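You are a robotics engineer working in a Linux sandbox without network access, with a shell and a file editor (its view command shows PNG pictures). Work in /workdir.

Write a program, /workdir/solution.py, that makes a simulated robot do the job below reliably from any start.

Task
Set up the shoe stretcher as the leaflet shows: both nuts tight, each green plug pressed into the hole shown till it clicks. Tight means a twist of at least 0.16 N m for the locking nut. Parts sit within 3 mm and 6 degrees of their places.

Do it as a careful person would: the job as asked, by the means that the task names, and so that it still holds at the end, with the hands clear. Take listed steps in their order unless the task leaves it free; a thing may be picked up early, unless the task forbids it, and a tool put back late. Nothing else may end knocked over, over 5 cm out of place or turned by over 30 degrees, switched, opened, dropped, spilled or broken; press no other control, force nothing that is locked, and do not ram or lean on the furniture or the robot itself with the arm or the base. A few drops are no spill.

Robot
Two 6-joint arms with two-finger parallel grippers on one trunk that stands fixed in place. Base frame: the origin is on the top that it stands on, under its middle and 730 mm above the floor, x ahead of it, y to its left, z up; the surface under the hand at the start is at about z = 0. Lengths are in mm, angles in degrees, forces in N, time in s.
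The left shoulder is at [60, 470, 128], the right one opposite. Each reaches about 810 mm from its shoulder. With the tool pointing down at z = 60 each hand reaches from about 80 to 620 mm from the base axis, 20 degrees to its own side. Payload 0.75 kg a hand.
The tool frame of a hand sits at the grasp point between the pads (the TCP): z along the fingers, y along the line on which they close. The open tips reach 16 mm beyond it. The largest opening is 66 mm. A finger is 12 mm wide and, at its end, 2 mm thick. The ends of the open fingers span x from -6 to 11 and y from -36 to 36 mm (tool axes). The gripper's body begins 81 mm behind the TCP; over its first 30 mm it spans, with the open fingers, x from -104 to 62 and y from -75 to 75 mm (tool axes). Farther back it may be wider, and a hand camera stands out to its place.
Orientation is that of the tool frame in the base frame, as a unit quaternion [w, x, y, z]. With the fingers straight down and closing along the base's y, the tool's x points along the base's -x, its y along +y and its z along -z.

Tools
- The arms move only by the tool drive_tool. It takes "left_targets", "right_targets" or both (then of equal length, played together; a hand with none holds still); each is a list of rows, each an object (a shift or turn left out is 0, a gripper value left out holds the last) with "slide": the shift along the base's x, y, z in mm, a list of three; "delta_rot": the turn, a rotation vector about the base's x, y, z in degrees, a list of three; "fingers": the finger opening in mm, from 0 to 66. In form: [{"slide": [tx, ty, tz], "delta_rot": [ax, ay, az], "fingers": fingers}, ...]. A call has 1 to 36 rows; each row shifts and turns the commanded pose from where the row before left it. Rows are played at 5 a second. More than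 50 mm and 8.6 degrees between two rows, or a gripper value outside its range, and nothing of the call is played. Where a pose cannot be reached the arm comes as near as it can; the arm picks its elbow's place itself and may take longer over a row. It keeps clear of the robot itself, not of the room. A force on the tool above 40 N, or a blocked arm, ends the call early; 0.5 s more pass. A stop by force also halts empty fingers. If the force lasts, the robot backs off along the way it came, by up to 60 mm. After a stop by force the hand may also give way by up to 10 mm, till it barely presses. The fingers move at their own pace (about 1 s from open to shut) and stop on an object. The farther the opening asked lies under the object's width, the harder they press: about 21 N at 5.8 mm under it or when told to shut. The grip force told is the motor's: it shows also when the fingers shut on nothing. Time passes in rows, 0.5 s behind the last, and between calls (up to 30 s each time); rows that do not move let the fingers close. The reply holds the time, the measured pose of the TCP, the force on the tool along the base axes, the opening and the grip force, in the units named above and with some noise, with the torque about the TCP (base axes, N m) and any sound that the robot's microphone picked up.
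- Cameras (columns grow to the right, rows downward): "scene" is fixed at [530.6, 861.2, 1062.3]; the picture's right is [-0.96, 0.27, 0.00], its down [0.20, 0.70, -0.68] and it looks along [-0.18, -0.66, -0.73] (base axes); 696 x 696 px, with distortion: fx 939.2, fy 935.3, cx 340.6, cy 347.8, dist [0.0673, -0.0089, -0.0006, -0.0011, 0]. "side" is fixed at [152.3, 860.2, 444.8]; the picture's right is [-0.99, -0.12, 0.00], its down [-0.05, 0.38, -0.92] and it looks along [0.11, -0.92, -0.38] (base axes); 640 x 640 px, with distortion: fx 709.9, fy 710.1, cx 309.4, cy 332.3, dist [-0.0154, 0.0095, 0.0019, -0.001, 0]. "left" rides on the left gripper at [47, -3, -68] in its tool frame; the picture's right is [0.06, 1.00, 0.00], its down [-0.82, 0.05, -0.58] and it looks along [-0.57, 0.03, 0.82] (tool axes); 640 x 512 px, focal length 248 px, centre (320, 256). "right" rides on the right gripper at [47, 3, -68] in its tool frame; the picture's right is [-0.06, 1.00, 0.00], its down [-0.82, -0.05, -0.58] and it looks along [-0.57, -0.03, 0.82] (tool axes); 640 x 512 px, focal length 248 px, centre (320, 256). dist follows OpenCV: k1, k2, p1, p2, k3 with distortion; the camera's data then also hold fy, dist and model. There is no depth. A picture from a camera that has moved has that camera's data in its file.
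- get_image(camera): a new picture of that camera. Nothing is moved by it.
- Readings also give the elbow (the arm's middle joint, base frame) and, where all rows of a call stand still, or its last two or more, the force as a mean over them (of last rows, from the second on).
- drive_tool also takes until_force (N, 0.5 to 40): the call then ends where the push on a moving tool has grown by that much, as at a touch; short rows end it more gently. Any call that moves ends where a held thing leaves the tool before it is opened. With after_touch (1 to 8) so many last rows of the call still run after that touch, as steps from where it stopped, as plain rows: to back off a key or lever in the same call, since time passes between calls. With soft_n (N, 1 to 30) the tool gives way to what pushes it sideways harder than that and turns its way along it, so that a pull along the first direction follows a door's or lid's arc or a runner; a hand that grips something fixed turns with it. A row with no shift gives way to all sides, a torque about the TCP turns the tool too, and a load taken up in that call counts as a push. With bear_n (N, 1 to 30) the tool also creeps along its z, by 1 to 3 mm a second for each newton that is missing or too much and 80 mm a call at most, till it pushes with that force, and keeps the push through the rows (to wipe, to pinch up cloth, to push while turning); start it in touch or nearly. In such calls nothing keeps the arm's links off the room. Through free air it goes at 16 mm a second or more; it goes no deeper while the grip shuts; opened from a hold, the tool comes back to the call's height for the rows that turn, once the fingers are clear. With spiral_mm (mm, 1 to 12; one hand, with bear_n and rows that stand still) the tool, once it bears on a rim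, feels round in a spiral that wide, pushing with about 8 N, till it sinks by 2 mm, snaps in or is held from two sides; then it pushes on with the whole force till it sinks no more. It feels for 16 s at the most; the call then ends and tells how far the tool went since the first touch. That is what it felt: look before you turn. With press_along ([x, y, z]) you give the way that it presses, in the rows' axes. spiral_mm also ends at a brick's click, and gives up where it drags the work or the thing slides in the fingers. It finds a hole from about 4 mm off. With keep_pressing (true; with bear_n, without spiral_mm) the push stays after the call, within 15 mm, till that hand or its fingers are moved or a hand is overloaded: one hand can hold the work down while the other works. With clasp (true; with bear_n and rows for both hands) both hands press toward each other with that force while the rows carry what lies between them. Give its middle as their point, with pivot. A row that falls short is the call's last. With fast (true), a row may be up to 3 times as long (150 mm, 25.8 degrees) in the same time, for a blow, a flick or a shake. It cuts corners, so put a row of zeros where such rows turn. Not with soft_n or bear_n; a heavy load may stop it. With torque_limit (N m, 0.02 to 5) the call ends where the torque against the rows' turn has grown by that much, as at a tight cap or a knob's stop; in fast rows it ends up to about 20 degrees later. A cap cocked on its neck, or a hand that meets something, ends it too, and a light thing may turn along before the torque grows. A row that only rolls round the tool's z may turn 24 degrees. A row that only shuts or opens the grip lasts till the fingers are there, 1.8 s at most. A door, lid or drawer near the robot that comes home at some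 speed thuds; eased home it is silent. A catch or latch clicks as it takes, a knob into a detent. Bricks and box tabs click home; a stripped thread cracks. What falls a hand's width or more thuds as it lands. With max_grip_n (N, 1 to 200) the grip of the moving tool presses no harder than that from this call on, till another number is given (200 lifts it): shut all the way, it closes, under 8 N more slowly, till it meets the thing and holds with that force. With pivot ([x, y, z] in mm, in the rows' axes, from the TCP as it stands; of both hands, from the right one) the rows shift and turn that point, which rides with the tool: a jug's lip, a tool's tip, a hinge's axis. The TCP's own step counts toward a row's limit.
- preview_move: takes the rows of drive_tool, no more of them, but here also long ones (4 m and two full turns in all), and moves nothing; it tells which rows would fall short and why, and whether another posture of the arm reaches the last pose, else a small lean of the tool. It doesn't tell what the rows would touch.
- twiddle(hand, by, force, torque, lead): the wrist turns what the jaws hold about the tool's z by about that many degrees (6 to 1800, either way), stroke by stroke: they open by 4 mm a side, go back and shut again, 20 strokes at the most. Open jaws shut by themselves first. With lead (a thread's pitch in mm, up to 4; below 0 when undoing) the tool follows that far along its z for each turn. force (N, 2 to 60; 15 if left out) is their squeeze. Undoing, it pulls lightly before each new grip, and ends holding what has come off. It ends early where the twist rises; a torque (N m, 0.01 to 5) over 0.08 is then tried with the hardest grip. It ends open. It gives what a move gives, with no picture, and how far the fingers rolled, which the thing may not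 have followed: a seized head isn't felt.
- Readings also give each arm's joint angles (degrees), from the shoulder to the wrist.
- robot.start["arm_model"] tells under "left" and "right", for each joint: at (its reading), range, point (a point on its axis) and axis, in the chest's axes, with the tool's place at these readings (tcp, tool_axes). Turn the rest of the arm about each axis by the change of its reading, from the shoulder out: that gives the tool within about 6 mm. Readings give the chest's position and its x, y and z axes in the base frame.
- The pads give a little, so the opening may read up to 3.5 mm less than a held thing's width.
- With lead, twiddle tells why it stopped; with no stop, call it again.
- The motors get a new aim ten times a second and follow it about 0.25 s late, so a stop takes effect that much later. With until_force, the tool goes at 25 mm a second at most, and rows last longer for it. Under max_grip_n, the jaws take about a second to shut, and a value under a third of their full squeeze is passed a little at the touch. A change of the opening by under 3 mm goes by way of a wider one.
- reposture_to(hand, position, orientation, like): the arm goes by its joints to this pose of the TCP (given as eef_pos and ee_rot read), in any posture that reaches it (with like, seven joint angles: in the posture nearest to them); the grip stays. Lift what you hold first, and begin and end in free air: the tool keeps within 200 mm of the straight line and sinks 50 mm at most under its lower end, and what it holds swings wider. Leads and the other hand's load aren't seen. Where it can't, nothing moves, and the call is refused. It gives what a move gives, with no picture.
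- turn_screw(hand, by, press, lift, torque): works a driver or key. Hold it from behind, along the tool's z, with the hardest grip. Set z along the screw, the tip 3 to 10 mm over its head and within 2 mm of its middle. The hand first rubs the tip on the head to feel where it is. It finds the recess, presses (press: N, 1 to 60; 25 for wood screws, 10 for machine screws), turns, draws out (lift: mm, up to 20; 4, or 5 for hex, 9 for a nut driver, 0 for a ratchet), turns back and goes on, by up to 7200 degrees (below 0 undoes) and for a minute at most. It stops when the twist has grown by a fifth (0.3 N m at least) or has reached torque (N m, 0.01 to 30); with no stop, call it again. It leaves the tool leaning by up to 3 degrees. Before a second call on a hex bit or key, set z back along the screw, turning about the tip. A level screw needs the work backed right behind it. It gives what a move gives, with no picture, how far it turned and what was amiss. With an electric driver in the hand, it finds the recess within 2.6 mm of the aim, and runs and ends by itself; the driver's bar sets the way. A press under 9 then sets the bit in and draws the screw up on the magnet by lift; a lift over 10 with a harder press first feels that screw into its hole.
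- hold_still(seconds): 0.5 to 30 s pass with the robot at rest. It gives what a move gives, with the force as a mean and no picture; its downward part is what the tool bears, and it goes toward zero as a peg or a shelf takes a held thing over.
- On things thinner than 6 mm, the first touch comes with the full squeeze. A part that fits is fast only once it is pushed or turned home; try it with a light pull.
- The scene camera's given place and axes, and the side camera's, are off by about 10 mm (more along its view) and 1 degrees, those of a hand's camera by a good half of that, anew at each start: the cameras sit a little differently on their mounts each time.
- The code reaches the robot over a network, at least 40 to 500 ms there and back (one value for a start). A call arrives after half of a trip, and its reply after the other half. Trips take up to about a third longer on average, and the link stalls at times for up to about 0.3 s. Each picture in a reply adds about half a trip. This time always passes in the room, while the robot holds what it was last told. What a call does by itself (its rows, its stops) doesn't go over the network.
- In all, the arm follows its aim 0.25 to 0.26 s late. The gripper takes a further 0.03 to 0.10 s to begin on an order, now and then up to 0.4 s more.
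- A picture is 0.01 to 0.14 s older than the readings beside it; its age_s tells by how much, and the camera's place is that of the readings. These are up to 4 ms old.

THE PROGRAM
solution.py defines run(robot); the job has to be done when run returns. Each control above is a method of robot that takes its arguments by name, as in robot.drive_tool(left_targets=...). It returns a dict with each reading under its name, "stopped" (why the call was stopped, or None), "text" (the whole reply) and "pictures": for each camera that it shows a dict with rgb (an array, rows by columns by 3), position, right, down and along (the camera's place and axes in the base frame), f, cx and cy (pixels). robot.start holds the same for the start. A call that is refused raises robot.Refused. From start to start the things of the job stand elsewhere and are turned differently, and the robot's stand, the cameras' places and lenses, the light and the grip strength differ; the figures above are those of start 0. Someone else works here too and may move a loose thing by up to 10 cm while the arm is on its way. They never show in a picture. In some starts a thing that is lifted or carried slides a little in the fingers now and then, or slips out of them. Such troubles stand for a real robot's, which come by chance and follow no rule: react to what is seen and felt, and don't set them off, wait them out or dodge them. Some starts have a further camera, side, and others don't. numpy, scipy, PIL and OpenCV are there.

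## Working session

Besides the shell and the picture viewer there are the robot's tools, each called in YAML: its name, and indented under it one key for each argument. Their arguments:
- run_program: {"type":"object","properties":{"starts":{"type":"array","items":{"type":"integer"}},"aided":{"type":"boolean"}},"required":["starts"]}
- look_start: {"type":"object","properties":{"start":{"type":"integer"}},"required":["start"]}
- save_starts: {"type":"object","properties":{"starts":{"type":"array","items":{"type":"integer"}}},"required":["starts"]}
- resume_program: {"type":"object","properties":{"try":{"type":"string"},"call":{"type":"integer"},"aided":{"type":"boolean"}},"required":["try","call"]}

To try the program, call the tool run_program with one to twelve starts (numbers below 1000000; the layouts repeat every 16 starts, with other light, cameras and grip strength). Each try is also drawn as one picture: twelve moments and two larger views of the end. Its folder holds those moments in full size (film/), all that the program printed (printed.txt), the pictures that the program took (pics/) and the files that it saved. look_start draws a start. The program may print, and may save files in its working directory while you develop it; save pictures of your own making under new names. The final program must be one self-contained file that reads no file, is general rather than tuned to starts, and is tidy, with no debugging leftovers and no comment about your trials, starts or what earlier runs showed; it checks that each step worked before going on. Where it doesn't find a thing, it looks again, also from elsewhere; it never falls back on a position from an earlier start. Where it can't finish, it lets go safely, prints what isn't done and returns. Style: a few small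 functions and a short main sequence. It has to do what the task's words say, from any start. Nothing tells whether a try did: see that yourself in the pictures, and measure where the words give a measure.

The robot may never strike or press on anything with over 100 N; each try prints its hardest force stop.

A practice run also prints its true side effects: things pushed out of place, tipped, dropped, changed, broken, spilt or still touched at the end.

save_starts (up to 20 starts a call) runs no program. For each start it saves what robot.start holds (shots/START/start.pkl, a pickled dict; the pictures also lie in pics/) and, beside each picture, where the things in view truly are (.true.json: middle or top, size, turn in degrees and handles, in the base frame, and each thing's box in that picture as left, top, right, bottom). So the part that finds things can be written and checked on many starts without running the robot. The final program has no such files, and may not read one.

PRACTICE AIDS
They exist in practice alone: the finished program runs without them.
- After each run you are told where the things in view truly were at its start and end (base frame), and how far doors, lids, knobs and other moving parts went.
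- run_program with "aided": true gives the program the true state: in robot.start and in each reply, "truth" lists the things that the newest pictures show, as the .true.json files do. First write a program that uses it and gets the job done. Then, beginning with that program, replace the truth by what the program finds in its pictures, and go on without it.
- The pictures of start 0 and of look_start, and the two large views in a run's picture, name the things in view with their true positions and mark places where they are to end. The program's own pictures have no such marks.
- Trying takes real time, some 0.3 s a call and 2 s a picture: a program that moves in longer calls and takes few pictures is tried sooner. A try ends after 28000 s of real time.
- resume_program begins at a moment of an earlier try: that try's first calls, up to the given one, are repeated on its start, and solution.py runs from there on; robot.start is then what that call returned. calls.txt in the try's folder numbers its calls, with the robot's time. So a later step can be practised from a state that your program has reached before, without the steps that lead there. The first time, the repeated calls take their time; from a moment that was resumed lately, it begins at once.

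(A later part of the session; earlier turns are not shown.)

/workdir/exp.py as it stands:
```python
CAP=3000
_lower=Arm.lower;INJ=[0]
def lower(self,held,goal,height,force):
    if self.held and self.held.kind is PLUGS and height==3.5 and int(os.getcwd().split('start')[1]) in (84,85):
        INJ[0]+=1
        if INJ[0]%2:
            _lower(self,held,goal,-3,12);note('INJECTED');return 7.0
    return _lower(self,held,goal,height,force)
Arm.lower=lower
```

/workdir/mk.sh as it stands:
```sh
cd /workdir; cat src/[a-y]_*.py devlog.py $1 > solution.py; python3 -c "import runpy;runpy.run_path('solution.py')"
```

```bash
cd /workdir && echo CAP=3000 > exp.py && sh mk.sh exp.py && wc -l src/*.py solution.py
```

```text
    77 src/a_geom.py
   210 src/b_fit.py
   101 src/c_shapes.py
    33 src/d_kin.py
   270 src/e_arm.py
   198 src/f_find.py
   161 src/g_plan.py
   382 src/h_work.py
   117 src/i_main.py
  1616 solution.py
  3165 total
```

```bash
cd /workdir && cat src/a_geom.py src/b_fit.py src/c_shapes.py
```

```text
import contextlib
import copy
import functools
import itertools

import cv2
import numpy as np
from scipy.spatial import ConvexHull
from scipy.spatial.transform import Rotation

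cv2.setNumThreads(1)
X, Y, Z = np.eye(3)


# ---------------------------------------------------------------- poses (4 x 4 matrices; mm and degrees)

def unit(v):
    return v / np.maximum(np.linalg.norm(v, axis=-1, keepdims=True), 1e-9)


def pose(rotation=np.eye(3), place=(0, 0, 0)):
    T = np.eye(4)
    T[:3, :3], T[:3, 3] = rotation, place
    return T


def shift(x=0.0, y=0.0, z=0.0):
    return pose(place=(x, y, z))


def turn(axis, angle):
    return pose(cv2.Rodrigues(np.radians(angle) * np.asarray(axis, float))[0])


def inv(T):
    return pose(T[:3, :3].T, -T[:3, :3].T @ T[:3, 3])


def apply(T, points):
    """Points carried by a pose, or by each of a stack of poses."""
    return np.asarray(points, float) @ np.swapaxes(T[..., :3, :3], -1, -2) + (T[:, None, :3, 3] if T.ndim > 2 else T[:3, 3])


def from_twist(twist):
    return shift(*twist[:3]) @ turn(twist[3:], 1)


def twist_of(T):
    return np.r_[T[:3, 3], Rotation.from_matrix(T[:3, :3]).as_rotvec(degrees=True)]


def difference(A, B):
    """Shift and turn, along the base's axes, that take pose A to pose B."""
    return twist_of(pose(B[:3, :3] @ A[:3, :3].T, B[:3, 3] - A[:3, 3]))


def moved(T, twist):
    """Pose T shifted, and turned about its own origin, along the base's axes."""
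    return pose(turn(twist[3:], 1)[:3, :3] @ T[:3, :3], T[:3, 3] + twist[:3])


def angle_between(a, b):
    return np.degrees(np.arccos(np.clip(unit(a) @ unit(b), -1, 1)))


def swing(a, b):
    """The shortest turn that takes direction a to direction b."""
    axis = np.cross(a, b)
    if np.linalg.norm(axis) < 1e-6:
        axis = np.cross(a, X if abs(unit(a)[0]) < 0.9 else Y)
    return turn(unit(axis), angle_between(a, b))


def heading(v):
    return np.degrees(np.arctan2(v[1], v[0]))


# ---------------------------------------------------------------- fitting shapes to the edges in a picture

# How a thing differs from what is around it, as weights on the six `traits` of a colour.
GREEN, BLUE, YELLOW, RED = (-0.5, 1, -0.5, 0, 0, 0), (-1, 0, 1, 0, 0, 0), (1, 0, -1, 0, 0, 0), (1, -1, 0, 0, 0, 0)
DARK, PALE, BRASS, PLAIN = (0, 0, 0, -0.1, 0, 0), (0, 0, 0, 0, 0.12, 0), (0, 0, 0, 0, 0, 0.5), (0, 0, 0, 0, 0, 0)
CONTRAST = np.array([[0.33, 0.33, 0.33], [1.2, -1.2, 0], [0.5, 0.5, -1]], np.float32)


class Solid:
    """A convex piece. It shows its silhouette and its creases that are sharper than `crease` degrees."""

    def __init__(self, points, tint=PLAIN, crease=180):
        hull = ConvexHull(points)
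        face, corner = np.nonzero(hull.neighbors > np.arange(len(hull.neighbors))[:, None])
        normals = np.stack([hull.equations[face, :3], hull.equations[hull.neighbors[face, corner], :3]], 1)
        ends = hull.points[np.stack([hull.simplices[face, (corner + k) % 3] for k in (1, 2)], 1)]
        bend = (normals[:, 0] * normals[:, 1]).sum(1)
        real = bend < 0.99999
        self.ends, self.normals, self.sharp = ends[real], normals[real], bend[real] < np.cos(np.radians(crease))
        self.points, self.tint = hull.points[hull.vertices], tint
        self.planes = np.unique(hull.equations.round(4), axis=0)

    def edges(self, eye):
        """The edges that face the eye: their ends, a direction that points out of the piece, and their tints."""
        facing = ((eye - self.ends[:, :1]) * self.normals).sum(2) > 0
        rim = facing[:, 0] != facing[:, 1]
        seen = rim | (self.sharp & facing[:, 0])
        return self.ends[seen], self.normals[seen].sum(1), np.outer(rim[seen], self.tint)


class Mark:
    """A line on a surface, seen from within `cone` degrees of `normal`. A loop has the tint on its inside."""
    planes = None

    def __init__(self, points, normal, tint=PLAIN, cone=80, inside=None):
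        self.points = np.asarray(points, float)
        self.ends = np.stack([self.points[:-1], self.points[1:]], 1)
        self.outward = self.ends.mean(1) - (self.points.mean(0) if inside is None else inside)
        self.normal, self.tint, self.least = unit(np.asarray(normal, float)), tint, np.cos(np.radians(cone))

    def edges(self, eye):
        seen = unit(eye - self.ends[:, 0]) @ self.normal > self.least
        return self.ends[seen], self.outward[seen], np.tile(self.tint, (seen.sum(), 1))


def hidden(planes, eye, points, margin):
    """Which points lie in or behind a convex piece that is grown by the margin."""
    at_eye = planes[:, :3] @ eye + planes[:, 3] - margin
    at_point = points @ planes[:, :3].T + planes[:, 3] - margin
    with np.errstate(divide="ignore", invalid="ignore"):
        crossing = at_eye / (at_eye - at_point)
    enter = np.where(at_eye > 0, np.where(at_point < 0, crossing, 9), 0).max(1)
    leave = np.where((at_eye <= 0) & (at_point > 0), crossing, 1).min(1)
    return enter < leave


class Picture:
    """A hand camera's picture. `camera` is its pose, and `fingers` marks the pixels that the fingers cover."""

    def __init__(self, data, gain=1.0):
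        self.rgb = data["rgb"].astype(np.float32) * np.float32(gain)
        self.f, self.centre = data["f"], np.array([data["cx"], data["cy"]]) - 0.5
        self.size = np.array(self.rgb.shape[1::-1])
        self.fingers = np.zeros(self.rgb.shape[:2], np.uint8)
        self.camera, self.located = np.eye(4), False

    def pixels(self, points):
        """Where points that are given in the camera's frame show."""
        return points[..., :2] / np.maximum(points[..., 2:], 1.0) * self.f + self.centre

    def project(self, points):
        return self.pixels(apply(inv(self.camera), points))

    def clear(self, pixels, border=4):
        """Which pixels lie inside the picture and off the fingers."""
        within = np.clip(pixels, border, self.size - 1 - border)
        column, row = np.moveaxis(np.rint(within).astype(int), -1, 0)
        return (within == pixels).all(-1) & (self.fingers[row, column] == 0)

    def covered(self, clouds, width):
        """Marks the pixels that convex clouds of points cover, which are given in the camera's frame, and a rim."""
        mask = np.zeros_like(self.fingers)
        for points in clouds:
            cv2.fillConvexPoly(mask, cv2.convexHull(np.clip(self.pixels(points), -9000, 9000).round().astype(np.int32)), 1)
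        return cv2.dilate(mask, np.ones((2 * width + 1,) * 2, np.uint8))

    def sample(self, pixels):
        pixels = np.atleast_2d(pixels).astype(np.float32)
        grid = pixels if pixels.ndim == 3 else pixels[None]
        return cv2.remap(self.rgb, grid, None, cv2.INTER_LINEAR, borderMode=cv2.BORDER_REPLICATE).reshape(
            pixels.shape[:-1] + (3,))


def traits(rgb):
    """A colour's shares of red, green and blue, its brightness, and how much it looks like pale wood and like brass."""
    total = rgb.sum(-1, keepdims=True) + 30
    red, yellow = np.moveaxis(-np.diff(np.log(rgb + 5), axis=-1), -1, 0)[..., None]
    pale = np.clip((yellow - 0.14) / 0.1, 0, 1) * np.clip((0.24 - red) / 0.06, 0, 1) * (red > -0.1)
    brass = np.clip((yellow - 0.55) / 0.4, 0, 1) * (red > 0) * (red < 0.7 * yellow)
    return np.concatenate([(rgb + 10) / total, np.log(total / 330), pale, brass], -1)


def outline(picture, shape, seen_as, screens=(), most=500):
    """Points on the visible edges of a shape whose pose in the camera's frame is `seen_as`.

    `screens` are pairs of a piece and its pose in the camera's frame that may stand in front.
    Returns the points, the edges' outward normals in the picture, and their tints."""
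    eye = inv(seen_as)[:3, 3]
    found = [piece.edges(eye) for piece in shape]
    ends, outward, tints = (np.concatenate(part) for part in zip(*found))
    on_solid = np.repeat([piece.planes is not None for piece in shape], [len(part[0]) for part in found])
    along, sight = ends[:, 1] - ends[:, 0], ends.mean(1) - eye
    across = np.cross(along, sight)
    length = np.linalg.norm(across, axis=1) / np.maximum((sight ** 2).sum(1), 60.0 ** 2) * picture.f
    total = np.cumsum(length)
    marks = np.arange(1.0, total[-1], 2.5) if len(total) else np.zeros(0)
    edge = np.searchsorted(total, marks)
    points = ends[edge, 1] - along[edge] * ((total[edge] - marks) / length[edge])[:, None]
    in_camera = apply(seen_as, points)
    keep = np.flatnonzero((in_camera[:, 2] > 15) & picture.clear(picture.pixels(in_camera)))
    keep = keep[::len(keep) // most + 1]
    for piece in shape:
        if piece.planes is not None:
            keep = keep[~(on_solid[edge[keep]] & hidden(piece.planes, eye, points[keep], -0.3))]
    for piece, place in screens:
        keep = keep[~hidden(piece.planes, inv(place)[:3, 3], apply(inv(place), in_camera[keep]), 1.0)]
    edge = edge[keep]
    normals = across[edge] * np.where((across[edge] * outward[edge]).sum(1) < 0, -1, 1)[:, None]
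    return points[keep], unit((normals @ seen_as[:3, :3].T)[:, :2]), tints[edge]


def edge_candidates(picture, pixels, normals, tints, reach, count=4):
    """The likeliest edges within reach of each pixel along its normal: how far off they are, and their weights."""
    step = 0.5 if reach < 8 else 1.0
    side = int(2 / step)
    offsets = np.arange(-np.ceil(reach) - 3, np.ceil(reach) + 3.1, step)
    line = pixels[:, None] + offsets[:, None] * normals[:, None]
    tangents = (normals[:, ::-1] * [1, -1])[:, None]
    colours = sum(picture.sample(line + k * tangents) for k in (-1, 0, 1)) / 3
    slope = cv2.Sobel(colours, -1, 1, 0, ksize=1) @ CONTRAST.T / (2 * step)
    slope = np.linalg.norm(cv2.GaussianBlur(slope, (3, 1), 0), axis=2)
    middle, before, after = slope[:, side:-side], slope[:, side - 1:-side - 1], slope[:, side + 1:1 - side]
    look = traits(colours)
    change = ((look[:, :-2 * side] - look[:, 2 * side:]) * tints[:, None]).sum(2)
    weight = np.clip((middle - 1.0) / (3 + 0.05 * colours[:, side:-side].mean(2)), 0, 1.5) ** 0.7
    weight *= np.where(tints.any(1)[:, None], np.clip(0.2 + change / 0.03, 0.02, 1), 0.5)
    weight *= (middle > before) & (middle >= after) & picture.clear(line[:, side:-side], 2)
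    where = offsets[side:-side] + 0.5 * step * (before - after) / np.minimum(before - 2 * middle + after, -1e-6)
    best = np.argsort(-weight, 1)[:, :count]
    return np.take_along_axis(where, best, 1), np.take_along_axis(weight, best, 1)


class Sight:
    """One shape in one picture; its pose in the camera's frame is `before @ correction @ after`."""

    def __init__(self, picture, shape, before, after=np.eye(4), screens=(), most=500):
        self.picture, self.shape, self.before, self.after = picture, shape, before, after
        self.screens, self.most = screens, most

    def measure(self, correction, reach):
        seen_as = self.before @ correction @ self.after
        points, self.normals, tints = outline(self.picture, self.shape, seen_as, self.screens, self.most)
        self.points, self.pixels = apply(self.after, points), self.picture.pixels(apply(seen_as, points))
        self.tinted = tints.any(1)
        if len(points):
            self.offsets, self.weights = edge_candidates(self.picture, self.pixels, self.normals, tints, reach)
        return len(points)

    def equations(self, correction, spread):
        """Each edge point's slope, gap to the edges near it, and weight."""
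        T = self.before @ correction
        points = apply(T, self.points)
        gaps = self.offsets - ((self.picture.pixels(points) - self.pixels) * self.normals).sum(1)[:, None]
        weights = self.weights * np.exp(-0.5 * (gaps / spread) ** 2)
        total = weights.sum(1)
        depth = np.maximum(points[:, 2:], 1.0)
        slope = np.c_[self.normals, -(self.normals * points[:, :2] / depth).sum(1)] * self.picture.f / depth
        slope = slope @ T[:3, :3]
        slope = np.c_[slope, np.radians(np.cross(self.points, slope))]
        return slope, (weights * gaps).sum(1) / (total + 1e-9), total / (total + 0.25)


def spread_of(*sigmas):
    return np.diag(np.square(np.array(sigmas, float)))


class Fit:
    """The correction that best lays the sights on their pictures' edges, given its expected covariance.

    `support` is the share of edge points that found an edge, and `certainty` the inverse covariance."""

    def __init__(self, sights, covariance, reaches):
        self.correction, self.support, self.count = np.eye(4), 0.0, 0
        self.certainty = np.zeros((6, 6))
        prior = np.linalg.inv(covariance)
        for reach in reaches:
            live = [sight for sight in sights if sight.measure(self.correction, reach)]
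            if not live:
                self.support, self.count = 0.0, 0
                return
            for spread in np.maximum(reach * np.array([0.6, 0.45, 0.33, 0.25, 0.18, 0.13]), 0.7):
                parts = [sight.equations(self.correction, spread) for sight in live]
                slope, gap, weight = (np.concatenate(part) for part in zip(*parts))
                weighted = slope.T * weight / (4 * spread ** 2)
                self.certainty = weighted @ slope
                step = np.linalg.solve(self.certainty + prior, weighted @ gap - prior @ twist_of(self.correction))
                self.correction = self.correction @ from_twist(step)
            self.support, self.count = weight.mean() / 0.8, len(weight)


# ---------------------------------------------------------------- the shapes of things

def box(x0, x1, y0, y1, z0, z1, chamfer=0.0):
    c = chamfer
    return np.array([*itertools.product((x0, x1), (y0, y1), (z0, z1 - c)),
                     *itertools.product((x0 + c, x1 - c), (y0 + c, y1 - c), (z1,))], float)


def circle(radius, z, sides=20):
    angles = np.linspace(0, 2 * np.pi, sides + 1)
    return np.c_[radius * np.cos(angles), radius * np.sin(angles), np.full(sides + 1, z)]


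def lathe(profile, sides=20):
    return np.vstack([circle(radius, z, sides)[1:] for radius, z in profile])


def along_edges(solids, spacing):
    """Points about `spacing` apart on the edges of convex pieces."""
    points = np.vstack([np.linspace(*solid.ends.swapaxes(0, 1), 24).reshape(-1, 3) for solid in solids])
    return points[np.unique(np.rint(points / spacing), axis=0, return_index=True)[1]]


def station_shape(y):
    wedge = [(x, y + side * half, z) for x, half in ((-60, 2.7), (-20.5, 7)) for side in (1, -1) for z in (40, 48.5)]
    return [Solid(box(-99, 133, y - 39.7, y + 39.7, 28, 40), YELLOW, 60),
            Solid(box(85, 105, y - 5.8, y + 5.8, 40, 78, 2)),
            Solid(lathe([(4, 78), (4, 93), (3, 94)], 12) + [95, y, 0]),
            Solid(box(-70, -20, y + 20, y + 28, 40, 48, 2)),
            Solid(box(-70, -20, y - 28, y - 20, 40, 48, 2)),
            Solid(wedge, YELLOW, 60),
            Solid(lathe([(3.8, -20), (3.8, 50)], 8)[:, [2, 0, 1]] + [0, y, 44.5], DARK)]


BED = [Solid(box(-140, 140, -135, 135, 12, 28, 2), BLUE), *station_shape(72), *station_shape(-72)]
RACK_HOLES = [(-110, y) for y in (240, 300, -240, -300)]
BOARD = [Solid(box(-125, -95, y - 50, y + 50, 12, 22), YELLOW) for y in (270, -270)]
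BOARD += [Mark(circle(4, 22, 12) + [x, y, 0], Z, DARK) for x, y in RACK_HOLES]
BOARD += [Mark([(x, -406, 12), (x, 406, 12)], Z, BLUE, 88, (0, 0, 12)) for x in (152, -152)]
BOARD += [Mark([(-152, y, z), (152, y, z)], facing * y * Y, BLUE, 89, (0, 0, z)) for y in (406, -406) for z, facing in ((12, -1), (24, 1))]
FURNITURE = np.array([(-155, 155, -420, 420, 12), (-155, 155, 406, 420, 24), (-155, 155, -420, -406, 24),
                      (-125, -95, 220, 320, 22), (-125, -95, -320, -220, 22), (-140, 140, -135, 135, 28),
                      *[(x0, x1, y - half, y + half, top) for y in (72, -72) for x0, x1, half, top in
                        ((-99, 133, 40, 40), (-70, -20, 28, 48), (-20, 50, 4, 48), (85, 105, 6, 94))]], np.float32)
GRID = np.stack(np.meshgrid(np.arange(-450, 400, 2.0), np.arange(-750, 750, 2.0), indexing="ij"), -1)
FLOOR = np.max([top * ((GRID > (x0, y0)) & (GRID < (x1, y1))).all(-1) for x0, x1, y0, y1, top in FURNITURE], 0)


def cells_of(points):
    """The rows and columns of the grid's cells under the points."""
    index = np.rint((np.asarray(points)[..., :2] - GRID[0, 0]) / 2).astype(int)
    return tuple(np.moveaxis(np.clip(index, 0, np.subtract(FLOOR.shape, 1)), -1, 0))


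def heel_shape(tint):
    """The origin lies under the slot, and the round side points along x."""
    arc = np.radians(np.linspace(-90, 90, 9))
    plan = np.r_[[(-32, 25.6), (-32, -25.6)], np.c_[4.1 + 27.9 * np.cos(arc), 25.6 * np.sin(arc)]]
    points = [(1.8 + scale * x, scale * y, z) for z, scale in ((0, 0.965), (5.6, 1.01), (29, 0.96), (40, 0.805)) for x, y in plan]
    slot = [(10.5 * a, 6.3 * b, 40) for a, b in ((1, 1), (1, -1), (-1, -1), (-1, 1), (1, 1))]
    return [Solid(points, tint, 50), Mark(slot, Z, DARK, inside=(0, 0, 40))]


def toe_holes(length, bulge):
    """The far and the near hole."""
    return np.array([(-43, 16 * bulge, 40.6), (-85, 16 * bulge, 33)]) - [(0, 0, 1.3), (0, 0, 3)] * np.array(length < 130)


def toe_shape(length, bulge, tint):
    """The origin lies at the foot of the back end of the flat side, and the toe points along -x."""
    ribs = [(0, 31.1, 51.7), (0.12, 33.8, 49), (0.25, 36.2, 44.7), (0.4, 37.7, 41.6), (0.55, 38, 38.7), (0.7, 35.6, 34.3),
            (0.82, 30.4, 30), (0.92, 22.4, 25.6), (0.97, 14.3, 22.6), (1, 6.8, 17.6)]
    section = [(0, 0), (0, 1), (0.32, 1), (0.65, 0.953), (0.867, 0.828), (0.962, 0.657), (1, 0.29), (0.99, 0)]
    points = [(-length * along, bulge * width * a, height * b) for along, width, height in ribs for a, b in section]
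    return [Solid(points, tint, 50)] + [Mark(circle(5.7, 0, 12) + hole, Z, DARK, 50) for hole in toe_holes(length, bulge)]


NUT = [Solid(lathe([(14.7, 4.5), (14.7, 14), (13.5, 16)], 24), PLAIN, 50), Solid(lathe([(8.2, 0), (8.2, 4.5)], 12), YELLOW),
       Mark(circle(6.7, 16.2), Z, YELLOW), Mark(circle(4.4, 16.2), Z, DARK),
       Mark(circle(8.2, 0), -Z, YELLOW), Mark(circle(4.4, 0), -Z, DARK)]
PLUG = [Solid(lathe([(9.9, 6.8), (9.9, 15.4), (9.1, 17.3), (7, 20.2), (3, 21.8)]), GREEN, 70),
        Solid(lathe([(2.9, 0), (2.9, 7)], 10))]

FINGER_EDGE = np.array([(17.4, 18.1, -25), (8.6, 1, 16.3), (8.6, 0, 16.3), (-1.5, 0, 16.3), (-23.6, 6.2, -45)])
FINGER_PIECES = [np.r_[FINGER_EDGE, [(-1.5, 1, 16.3), (-23.6, 27, -45), (19, 5, -32), (19, 21, -32)]],
                 np.array([(x, y, z) for x, z in ((18, -28), (29, -40), (32, -52), (27, -66), (-30, -66), (-24, -45))
                           for y in (5 - (z + 28) / 10, 21 - (z + 28) / 2.2)]),
                 box(-30, 27, 8, 42, -81, -62)]


def finger_edges(opening):
    lines = []
    for side in (1, -1):
        line = (FINGER_EDGE + [0, opening / 2, 0]) * [1, side, 1]
        inside = np.array([0, side * (opening / 2 + 14), -30])
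        lines += [Mark(part, (1, 0, -1), DARK, 170, inside) for part in (line[:2], line[2:])]
    return lines


def finger_clouds(opening):
    return [(piece + [0, opening / 2, 0]) * [1, side, 1] for piece in FINGER_PIECES for side in (1, -1)]
```

```bash
cd /workdir && cat src/d_kin.py src/e_arm.py
```

```text
# ---------------------------------------------------------------- the arms' joints

UPPER_ARM, FOREARM, HAND = np.array([59.55, 0, 300]), 300.0, 199.7
LOWEST, HIGHEST = np.array([[-174, -101, 16, -174, -103, -174], [174, 68, 175, 174, 124, 174]], float)


class Chain:
    """The six joints of one arm: waist, shoulder, elbow, forearm roll, wrist pitch and wrist roll."""

    def __init__(self, side):
        self.side, self.shoulder = side, np.array([60, 470.0 * side, 128])
        self.axes = np.array([-side * Z, Y, Y, -side * Z, Y, -side * Z])
        self.links = np.array([self.shoulder, (0, 0, 0), UPPER_ARM, FOREARM * Z, (0, 0, 0), (0, 0, 0)])

    def tool(self, angles):
        steps = [shift(*link) @ turn(axis, angle) for link, axis, angle in zip(self.links, self.axes, angles)]
        return functools.reduce(np.matmul, steps) @ shift(z=HAND)

    def angles(self, tool, least_bend=0):
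        """The joint angles that come nearest to a pose, or to a stack of poses, with the elbow up."""
        x, y, z = np.moveaxis(tool[..., :3, 3] - HAND * tool[..., :3, 2] - self.shoulder, -1, 0)
        upper, crook = np.linalg.norm(UPPER_ARM), np.arctan2(UPPER_ARM[0], UPPER_ARM[2])
        stretch = (x * x + y * y + z * z - upper ** 2 - FOREARM ** 2) / (2 * upper * FOREARM)
        bend = np.arccos(np.clip(stretch, -1, np.cos(np.radians(least_bend))))
        waist, elbow = np.arctan2(y, x), bend + crook
        shoulder = np.arctan2(np.hypot(x, y), z) - crook - np.arctan2(FOREARM * np.sin(bend), upper + FOREARM * np.cos(bend))
        forearm = Rotation.from_euler("ZY", np.stack([waist, shoulder + elbow], -1)).as_matrix()
        wrist = np.swapaxes(forearm, -1, -2) @ tool[..., :3, :3]
        roll, spin = np.arctan2(wrist[..., 1, 2], wrist[..., 0, 2]), np.arctan2(wrist[..., 2, 1], -wrist[..., 2, 0])
        pitch = np.arccos(np.clip(wrist[..., 2, 2], -1, 1))
        return np.degrees(np.stack([waist, shoulder, elbow, roll, pitch, spin], -1)) * self.axes.sum(1)


# ---------------------------------------------------------------- one arm, steered in the bed's frame

DOWN = turn(Y, 180)
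FRICTION = np.array([0.1, 0.55, 0.27, 0.18, 0.17, 0.1])
PASSING = slice(20, 26)
CREAM = np.array([190, 180, 160])


class Trouble(Exception):
    """A step went wrong in a way that calls for a fresh look."""


def droop(angles):
    """How many degrees each joint sinks under the arm's weight."""
    upper, fore, hand = np.sin(np.radians(np.cumsum(angles[..., [1, 2, 4]], -1) + [11, 0, 0])).T
    return np.stack([0 * hand, 1.05 * upper + 0.45 * fore, 0.45 * fore + 0.2 * hand, 0 * hand, 0.15 * hand, 0 * hand], -1)


def camera_pose(data):
    return pose(Rotation.from_matrix(np.array([data["right"], data["down"], data["along"]]).T).as_matrix(), data["position"])


class Arm:
    """The readings are off by some degrees, so each picture of the bed refines `errors`: the place of the base (6),
    the joints' offsets (6), the tool's seat (6), the links' bending (2), and offsets that pass with the posture (6)."""

    def __init__(self, robot, name, side):
        self.robot, self.name, self.side, self.chain = robot, name, side, Chain(side)
        self.clicked, self.wanted, self.mishaps = False, np.eye(4), []
        self.read(robot.start)
        self.told_mount = inv(self.chain.tool(self.angles)) @ camera_pose(robot.start["pictures"][name])
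        self.mount, self.gain, self.base = self.told_mount, np.ones(3), np.eye(4)
        self.errors, self.looked_from, self.held = np.zeros(26), self.angles, None
        self.covariance = spread_of(25, 25, 1, 0.1, 0.1, 3, *[2.5] * 6, 1, 1, 1, 0.4, 0.4, 0.4, 0.5, 0.5, *[0.15] * 6)
        self.rest()

    def read(self, reply):
        w, x, y, z = reply[self.name + "_ee_rot"]
        told = pose(Rotation.from_quat([x, y, z, w]).as_matrix(), reply[self.name + "_eef_pos"])
        self.angles, self.opening = self.chain.angles(told), reply[self.name + "_opening"]
        self.force, self.twist = reply[self.name + "_force"][2], -told[:3, 2] @ reply[self.name + "_ft_torque"]
        self.squeeze = reply[self.name + "_grasp_force"]
        self.clicked |= "snap" in reply["text"]
        self.reply = reply  #D

    def offsets(self, angles, errors):
        return errors[6:12] + errors[PASSING] + droop(angles) * [0, errors[18], errors[19], 0, 0, 0]

    def tool_at(self, angles, errors):
        tool = self.chain.tool(angles + self.offsets(angles, errors))
        return self.base @ from_twist(errors[:6]) @ tool @ from_twist(errors[12:18])

    @property
    def tool(self):
        return self.tool_at(self.angles, self.errors)

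    @property
    def roll(self):
        return -self.side * self.angles[5]

    @property
    def holding(self):
        return self.opening > 3

    def angles_for(self, tool):
        """The joint readings at which the tool has this pose, or this stack of poses."""
        true = self.chain.angles(inv(self.base @ from_twist(self.errors[:6])) @ tool @ inv(from_twist(self.errors[12:18])), 12)
        return true - self.offsets(true, self.errors)

    def picture(self):
        reply = self.robot.get_image(camera=self.name)
        data = reply["pictures"][self.name]
        self.clicked |= "snap" in reply["text"]
        self.before_picture = self.angles  #D
        self.angles = self.chain.angles(camera_pose(data) @ inv(self.told_mount))
        return self.mounted(Picture(data, self.gain))

    def mounted(self, picture):
        picture.camera = self.tool @ self.mount
        picture.fingers = picture.covered([apply(inv(self.mount), cloud) for cloud in finger_clouds(self.opening)], 3)
        return picture

    def find_mount(self, picture):
        """Measure from the fingers' edges where the camera sits on the hand. Returns whether they were found."""
        picture.fingers, best = np.zeros_like(picture.fingers), 0
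        for offset in itertools.product((0, 8, -8), (0, 8, -8), (0, 13, -13)):
            guess = self.told_mount @ shift(*offset)
            fit = Fit([Sight(picture, finger_edges(self.opening), np.eye(4), inv(guess))],
                      spread_of(8, 8, 8, 0.7, 0.7, 0.7), (30, 15, 8, 5, 3))
            if fit.support > best:
                best, self.mount = fit.support, guess @ inv(fit.correction)
        self.mounted(picture)
        return best > 0.8

    def locate(self, picture, landmarks, screens=()):
        """Refine the arm's errors and the picture's pose from the landmarks; `screens` may hide parts of them."""
        fade = np.ones(26)
        fade[PASSING] = np.exp(-np.linalg.norm(self.angles - self.looked_from) / 25)
        errors = self.errors * fade
        covariance = self.covariance * np.outer(fade, fade) + np.diag(0.15 ** 2 * (1 - fade ** 2))
        camera = self.tool_at(self.angles, errors) @ self.mount
        slopes = np.array([twist_of(inv(self.tool_at(self.angles, errors + step) @ self.mount) @ camera)
                           for step in np.eye(26) * 0.01]).T / 0.01
        expected = slopes @ covariance @ slopes.T + spread_of(0.3, 0.3, 0.3, 0.08, 0.08, 0.08)
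        doubt = np.sqrt(np.trace(expected[:3, :3]) + 20 * np.trace(expected[3:, 3:]))
        reaches = [reach for reach in (30, 18, 10, 6) if reach < 2 * doubt] + [4, 2.5]
        screens = [(piece, inv(camera) @ place) for piece, place in screens]
        fit = Fit([Sight(picture, landmarks, np.eye(4), inv(camera), screens)], expected, reaches)
        if fit.support > 0.5:
            gain = covariance @ slopes.T @ np.linalg.inv(expected)
            errors = errors + gain @ twist_of(fit.correction)
            covariance = covariance - gain @ (expected - np.linalg.inv(np.linalg.inv(expected) + fit.certainty)) @ gain.T
            camera = camera @ inv(fit.correction)
        self.errors, self.covariance, self.looked_from, picture.camera = errors, covariance, self.angles, camera
        return fit

    def doubt(self, size=1.2):
        """Allow for the bed having been nudged by about so many mm."""
        self.covariance = self.covariance + spread_of(size, size, 0, 0, 0, size / 5, *[0] * 20)

    def find_bed(self, picture):
        """Take the bed's frame from the largest blue patch, and the camera's colours from the board around it."""
        cells = np.stack(np.meshgrid(np.arange(0, 700, 5.0), np.arange(-500, 500, 5.0), [28.0]), -1)[:, :, 0]
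        pixels = picture.project(apply(self.base, cells))
        blue = np.where(picture.clear(pixels), traits(picture.sample(pixels)) @ BLUE, np.nan)
        blue = np.nan_to_num(blue - np.nanmean(blue))
        match = cv2.blur(blue, (56, 54)) - 0.5 * cv2.blur(blue, (60, 90))
        middle = cells[np.unravel_index(match.argmax(), match.shape)] * [1, 1, 0]
        guesses = []
        for yaw, x, y in itertools.product((0, -15, 15), (0, -25, 25), (0, -25, 25)):
            guess = copy.copy(self)
            guess.base = inv(shift(*middle) @ shift(x, y) @ turn(Z, yaw))
            guesses.append((guess.locate(copy.copy(picture), BED + BOARD).support, guess.base))
            if guesses[-1][0] > 0.8:
                break
        support, base = max(guesses, key=lambda guess: guess[0])
        if support < 0.6:
            return False
        self.base = base
        self.locate(picture, BED + BOARD)
        pixels = picture.project([(x, side * y, 12) for x in range(-145, 150, 10) for y in range(150, 220, 10) for side in (1, -1)])
        colours = picture.sample(pixels[picture.clear(pixels)])
        self.gain = CREAM / np.median(colours[colours[:, 2] >= np.median(colours[:, 2])], 0)
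        return True

    def rest(self):
        """Have the motors hold the arm where it is. From then on `aim` is the very pose that the robot was told."""
        self.aim, self.lead = np.clip(self.angles - droop(self.angles), LOWEST, HIGHEST), np.zeros(6)
        tool = self.chain.tool(self.aim)
        with contextlib.suppress(self.robot.Refused):
            self.read(self.robot.reposture_to(hand=self.name, position=list(tool[:3, 3]), like=list(np.insert(self.aim, 2, 0)),
                                              orientation=list(np.roll(Rotation.from_matrix(tool[:3, :3]).as_quat(), 1))))

    def play(self, aims, fingers=None, **options):
        """Send the motors through these joint angles, one row each. Returns why the robot stopped, if it did."""
        for first in range(0, len(aims), 36):
            chunk = aims[first:first + 36]
            tools = [self.chain.tool(angles) for angles in [self.aim, *chunk]]
            rows = [dict(slide=list(step[:3]), delta_rot=list(step[3:])) for step in map(difference, tools, tools[1:])]
            if fingers is not None:
                rows[0]["fingers"] = float(np.clip(fingers, 0, 66))
            try:
                reply = self.robot.drive_tool(**{self.name + "_targets": rows}, **options)
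            except self.robot.Refused as refusal:
                self.rest()
                raise Trouble(refusal)
            self.read(reply)
            self.aim = chunk[-1]
            if reply["stopped"] or "out of reach" in reply["text"]:
                self.rest()
                return reply["stopped"] or "out of reach"

    def follow(self, path, pace=1.0, **options):
        """Go through these joint readings, easing in and out, and leading each joint by its friction."""
        start = self.angles
        path = np.clip(np.unwrap([start, *path], period=360, axis=0), LOWEST, HIGHEST)
        path = np.vstack([path[0], *[np.linspace(a, b, int(abs(b - a).max() / 5) + 2)[1:] for a, b in zip(path, path[1:])]])
        tools = [self.chain.tool(angles) for angles in path]
        steps = np.array(list(map(difference, tools, tools[1:])))
        length = np.r_[0, np.cumsum(np.maximum(np.linalg.norm(steps[:, :3], axis=1) / 40,
                                               np.linalg.norm(steps[:, 3:], axis=1) / 6.5) + 1e-6)]
        count = int(length[-1] / pace + min(2, np.sqrt(3 * length[-1] / pace))) + 1
        speeds = np.minimum(np.minimum(np.arange(1, count + 1), np.arange(count, 0, -1)), 3)
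        marks = np.cumsum(speeds) / speeds.sum() * length[-1]
        rows = np.array([np.interp(marks, length, joint) for joint in path.T]).T
        bias = self.aim + droop(start) - start - self.lead
        aims, lead = [], self.lead
        for row, step in zip(rows, np.diff([start, *rows], axis=0)):
            lead = np.clip(lead + 12 * step, -FRICTION, FRICTION)
            aims.append(row - droop(row) + lead + bias * np.exp(-np.linalg.norm(row - start) / 25))
        stopped = self.play(aims + aims[-1:] * int(length[-1] > 0.5), **options)
        if not stopped:
            self.lead = lead
        return stopped

    def line(self, goal, pace=1.0, **options):
        """Move the tool straight to a pose."""
        start = self.tool
        step = difference(start, goal)
        count = int(max(np.linalg.norm(step[:3]) / 15, np.linalg.norm(step[3:]) / 5)) + 1
        return self.follow(self.angles_for(np.array([moved(start, step * k / count) for k in range(1, count + 1)])), pace, **options)

    def swing_to(self, goal, **options):
        """Move by the joints to a pose."""
        return self.follow(np.linspace(self.angles, self.angles_for(goal), 4)[1:], **options)

    def settle(self, held, goal, tolerance=1.5):
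        """Bring a pose that rides with the tool to a goal. Returns whether it got about there."""
        for _ in range(3):
            if stopped := self.line(goal @ inv(held), 0.6):
                raise Trouble(stopped)
            error = difference(self.tool @ held, goal)
            if abs(error[2]) < tolerance and np.linalg.norm(error[:2]) < 3:
                break
        self.nudge(held, goal, 0.8, 2)
        return np.linalg.norm(difference(self.tool @ held, goal)) < 6

    def nudge(self, held, goal, tolerance, tries):
        """Bring a riding pose over the goal by the wrist alone, which moves the tool in finer steps than the arm."""
        def error_at(angles):
            return difference(self.tool_at(angles, self.errors) @ held, goal)[[0, 1, 5]]

        for _ in range(tries):
            error = error_at(self.angles)
            if np.linalg.norm(error[:2]) < tolerance and abs(error[2]) < 0.8:
                break
            slopes = np.array([error - error_at(self.angles + step) for step in np.eye(6)[3:]]).T
            self.follow([self.angles + np.r_[0, 0, 0, np.clip(np.linalg.solve(slopes, error), -2, 2)]])

    def lower(self, held, goal, height, force):
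        """Sink by the shoulder until a riding pose is so high over the goal, or the tool bears with that force.
        The wrist keeps it over the goal. Returns the height that it got to."""
        for _ in range(30):
            gap = (self.tool @ held - goal)[2, 3]
            note("      lower", difference(goal, self.tool @ held).round(1), "F %.1f" % self.force)  #D
            if gap < height + 0.5 or self.force > force:
                break
            if self.force < 12:
                self.nudge(held, goal, 0.6, 3)
            if self.follow([self.angles + np.clip((gap - height) / 9, 0.15, 0.3) * np.eye(6)[1]]):
                break
        gap = (self.tool @ held - goal)[2, 3]
        note("      lowered %.1f" % gap, state(self))  #D
        if self.force > 10:
            self.rest()
        return gap

    def grip(self, opening, force=200):
        return self.play([self.aim] * 2, opening, max_grip_n=force)

    def spin(self, angle, step):
        """Roll the tool about its own z, by so many degrees a row, and let it come to rest."""
        rows = int(np.ceil(abs(angle) / step))
        shares = np.minimum(np.arange(1, rows + 2) / rows, 1)
        stopped = self.play([self.aim - self.side * np.eye(6)[5] * angle * share for share in shares])
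        if stopped:
            raise Trouble(stopped)

    def steady(self, held, goal):
        """Bring a riding pose to a goal for good: rolling to and fro shakes the joints free of their friction."""
        for _ in range(3):
            error = difference(self.tool @ held, goal)[:3]
            note("      steady", -error.round(1), self.lead)  #D
            if np.linalg.norm(error / (2.2, 2.2, 3.2)) < 1 and not self.lead.any():
                break
            change = 0.6 * (self.angles_for(goal @ inv(held)) - self.angles) * [1, 1, 1, 1, 1, 0] - self.lead
            self.lead = np.zeros(6)
            self.play([self.aim + change - self.side * np.eye(6)[5] * roll for roll in 23 * np.r_[0:6, 6:-1:-1, 0]])
```

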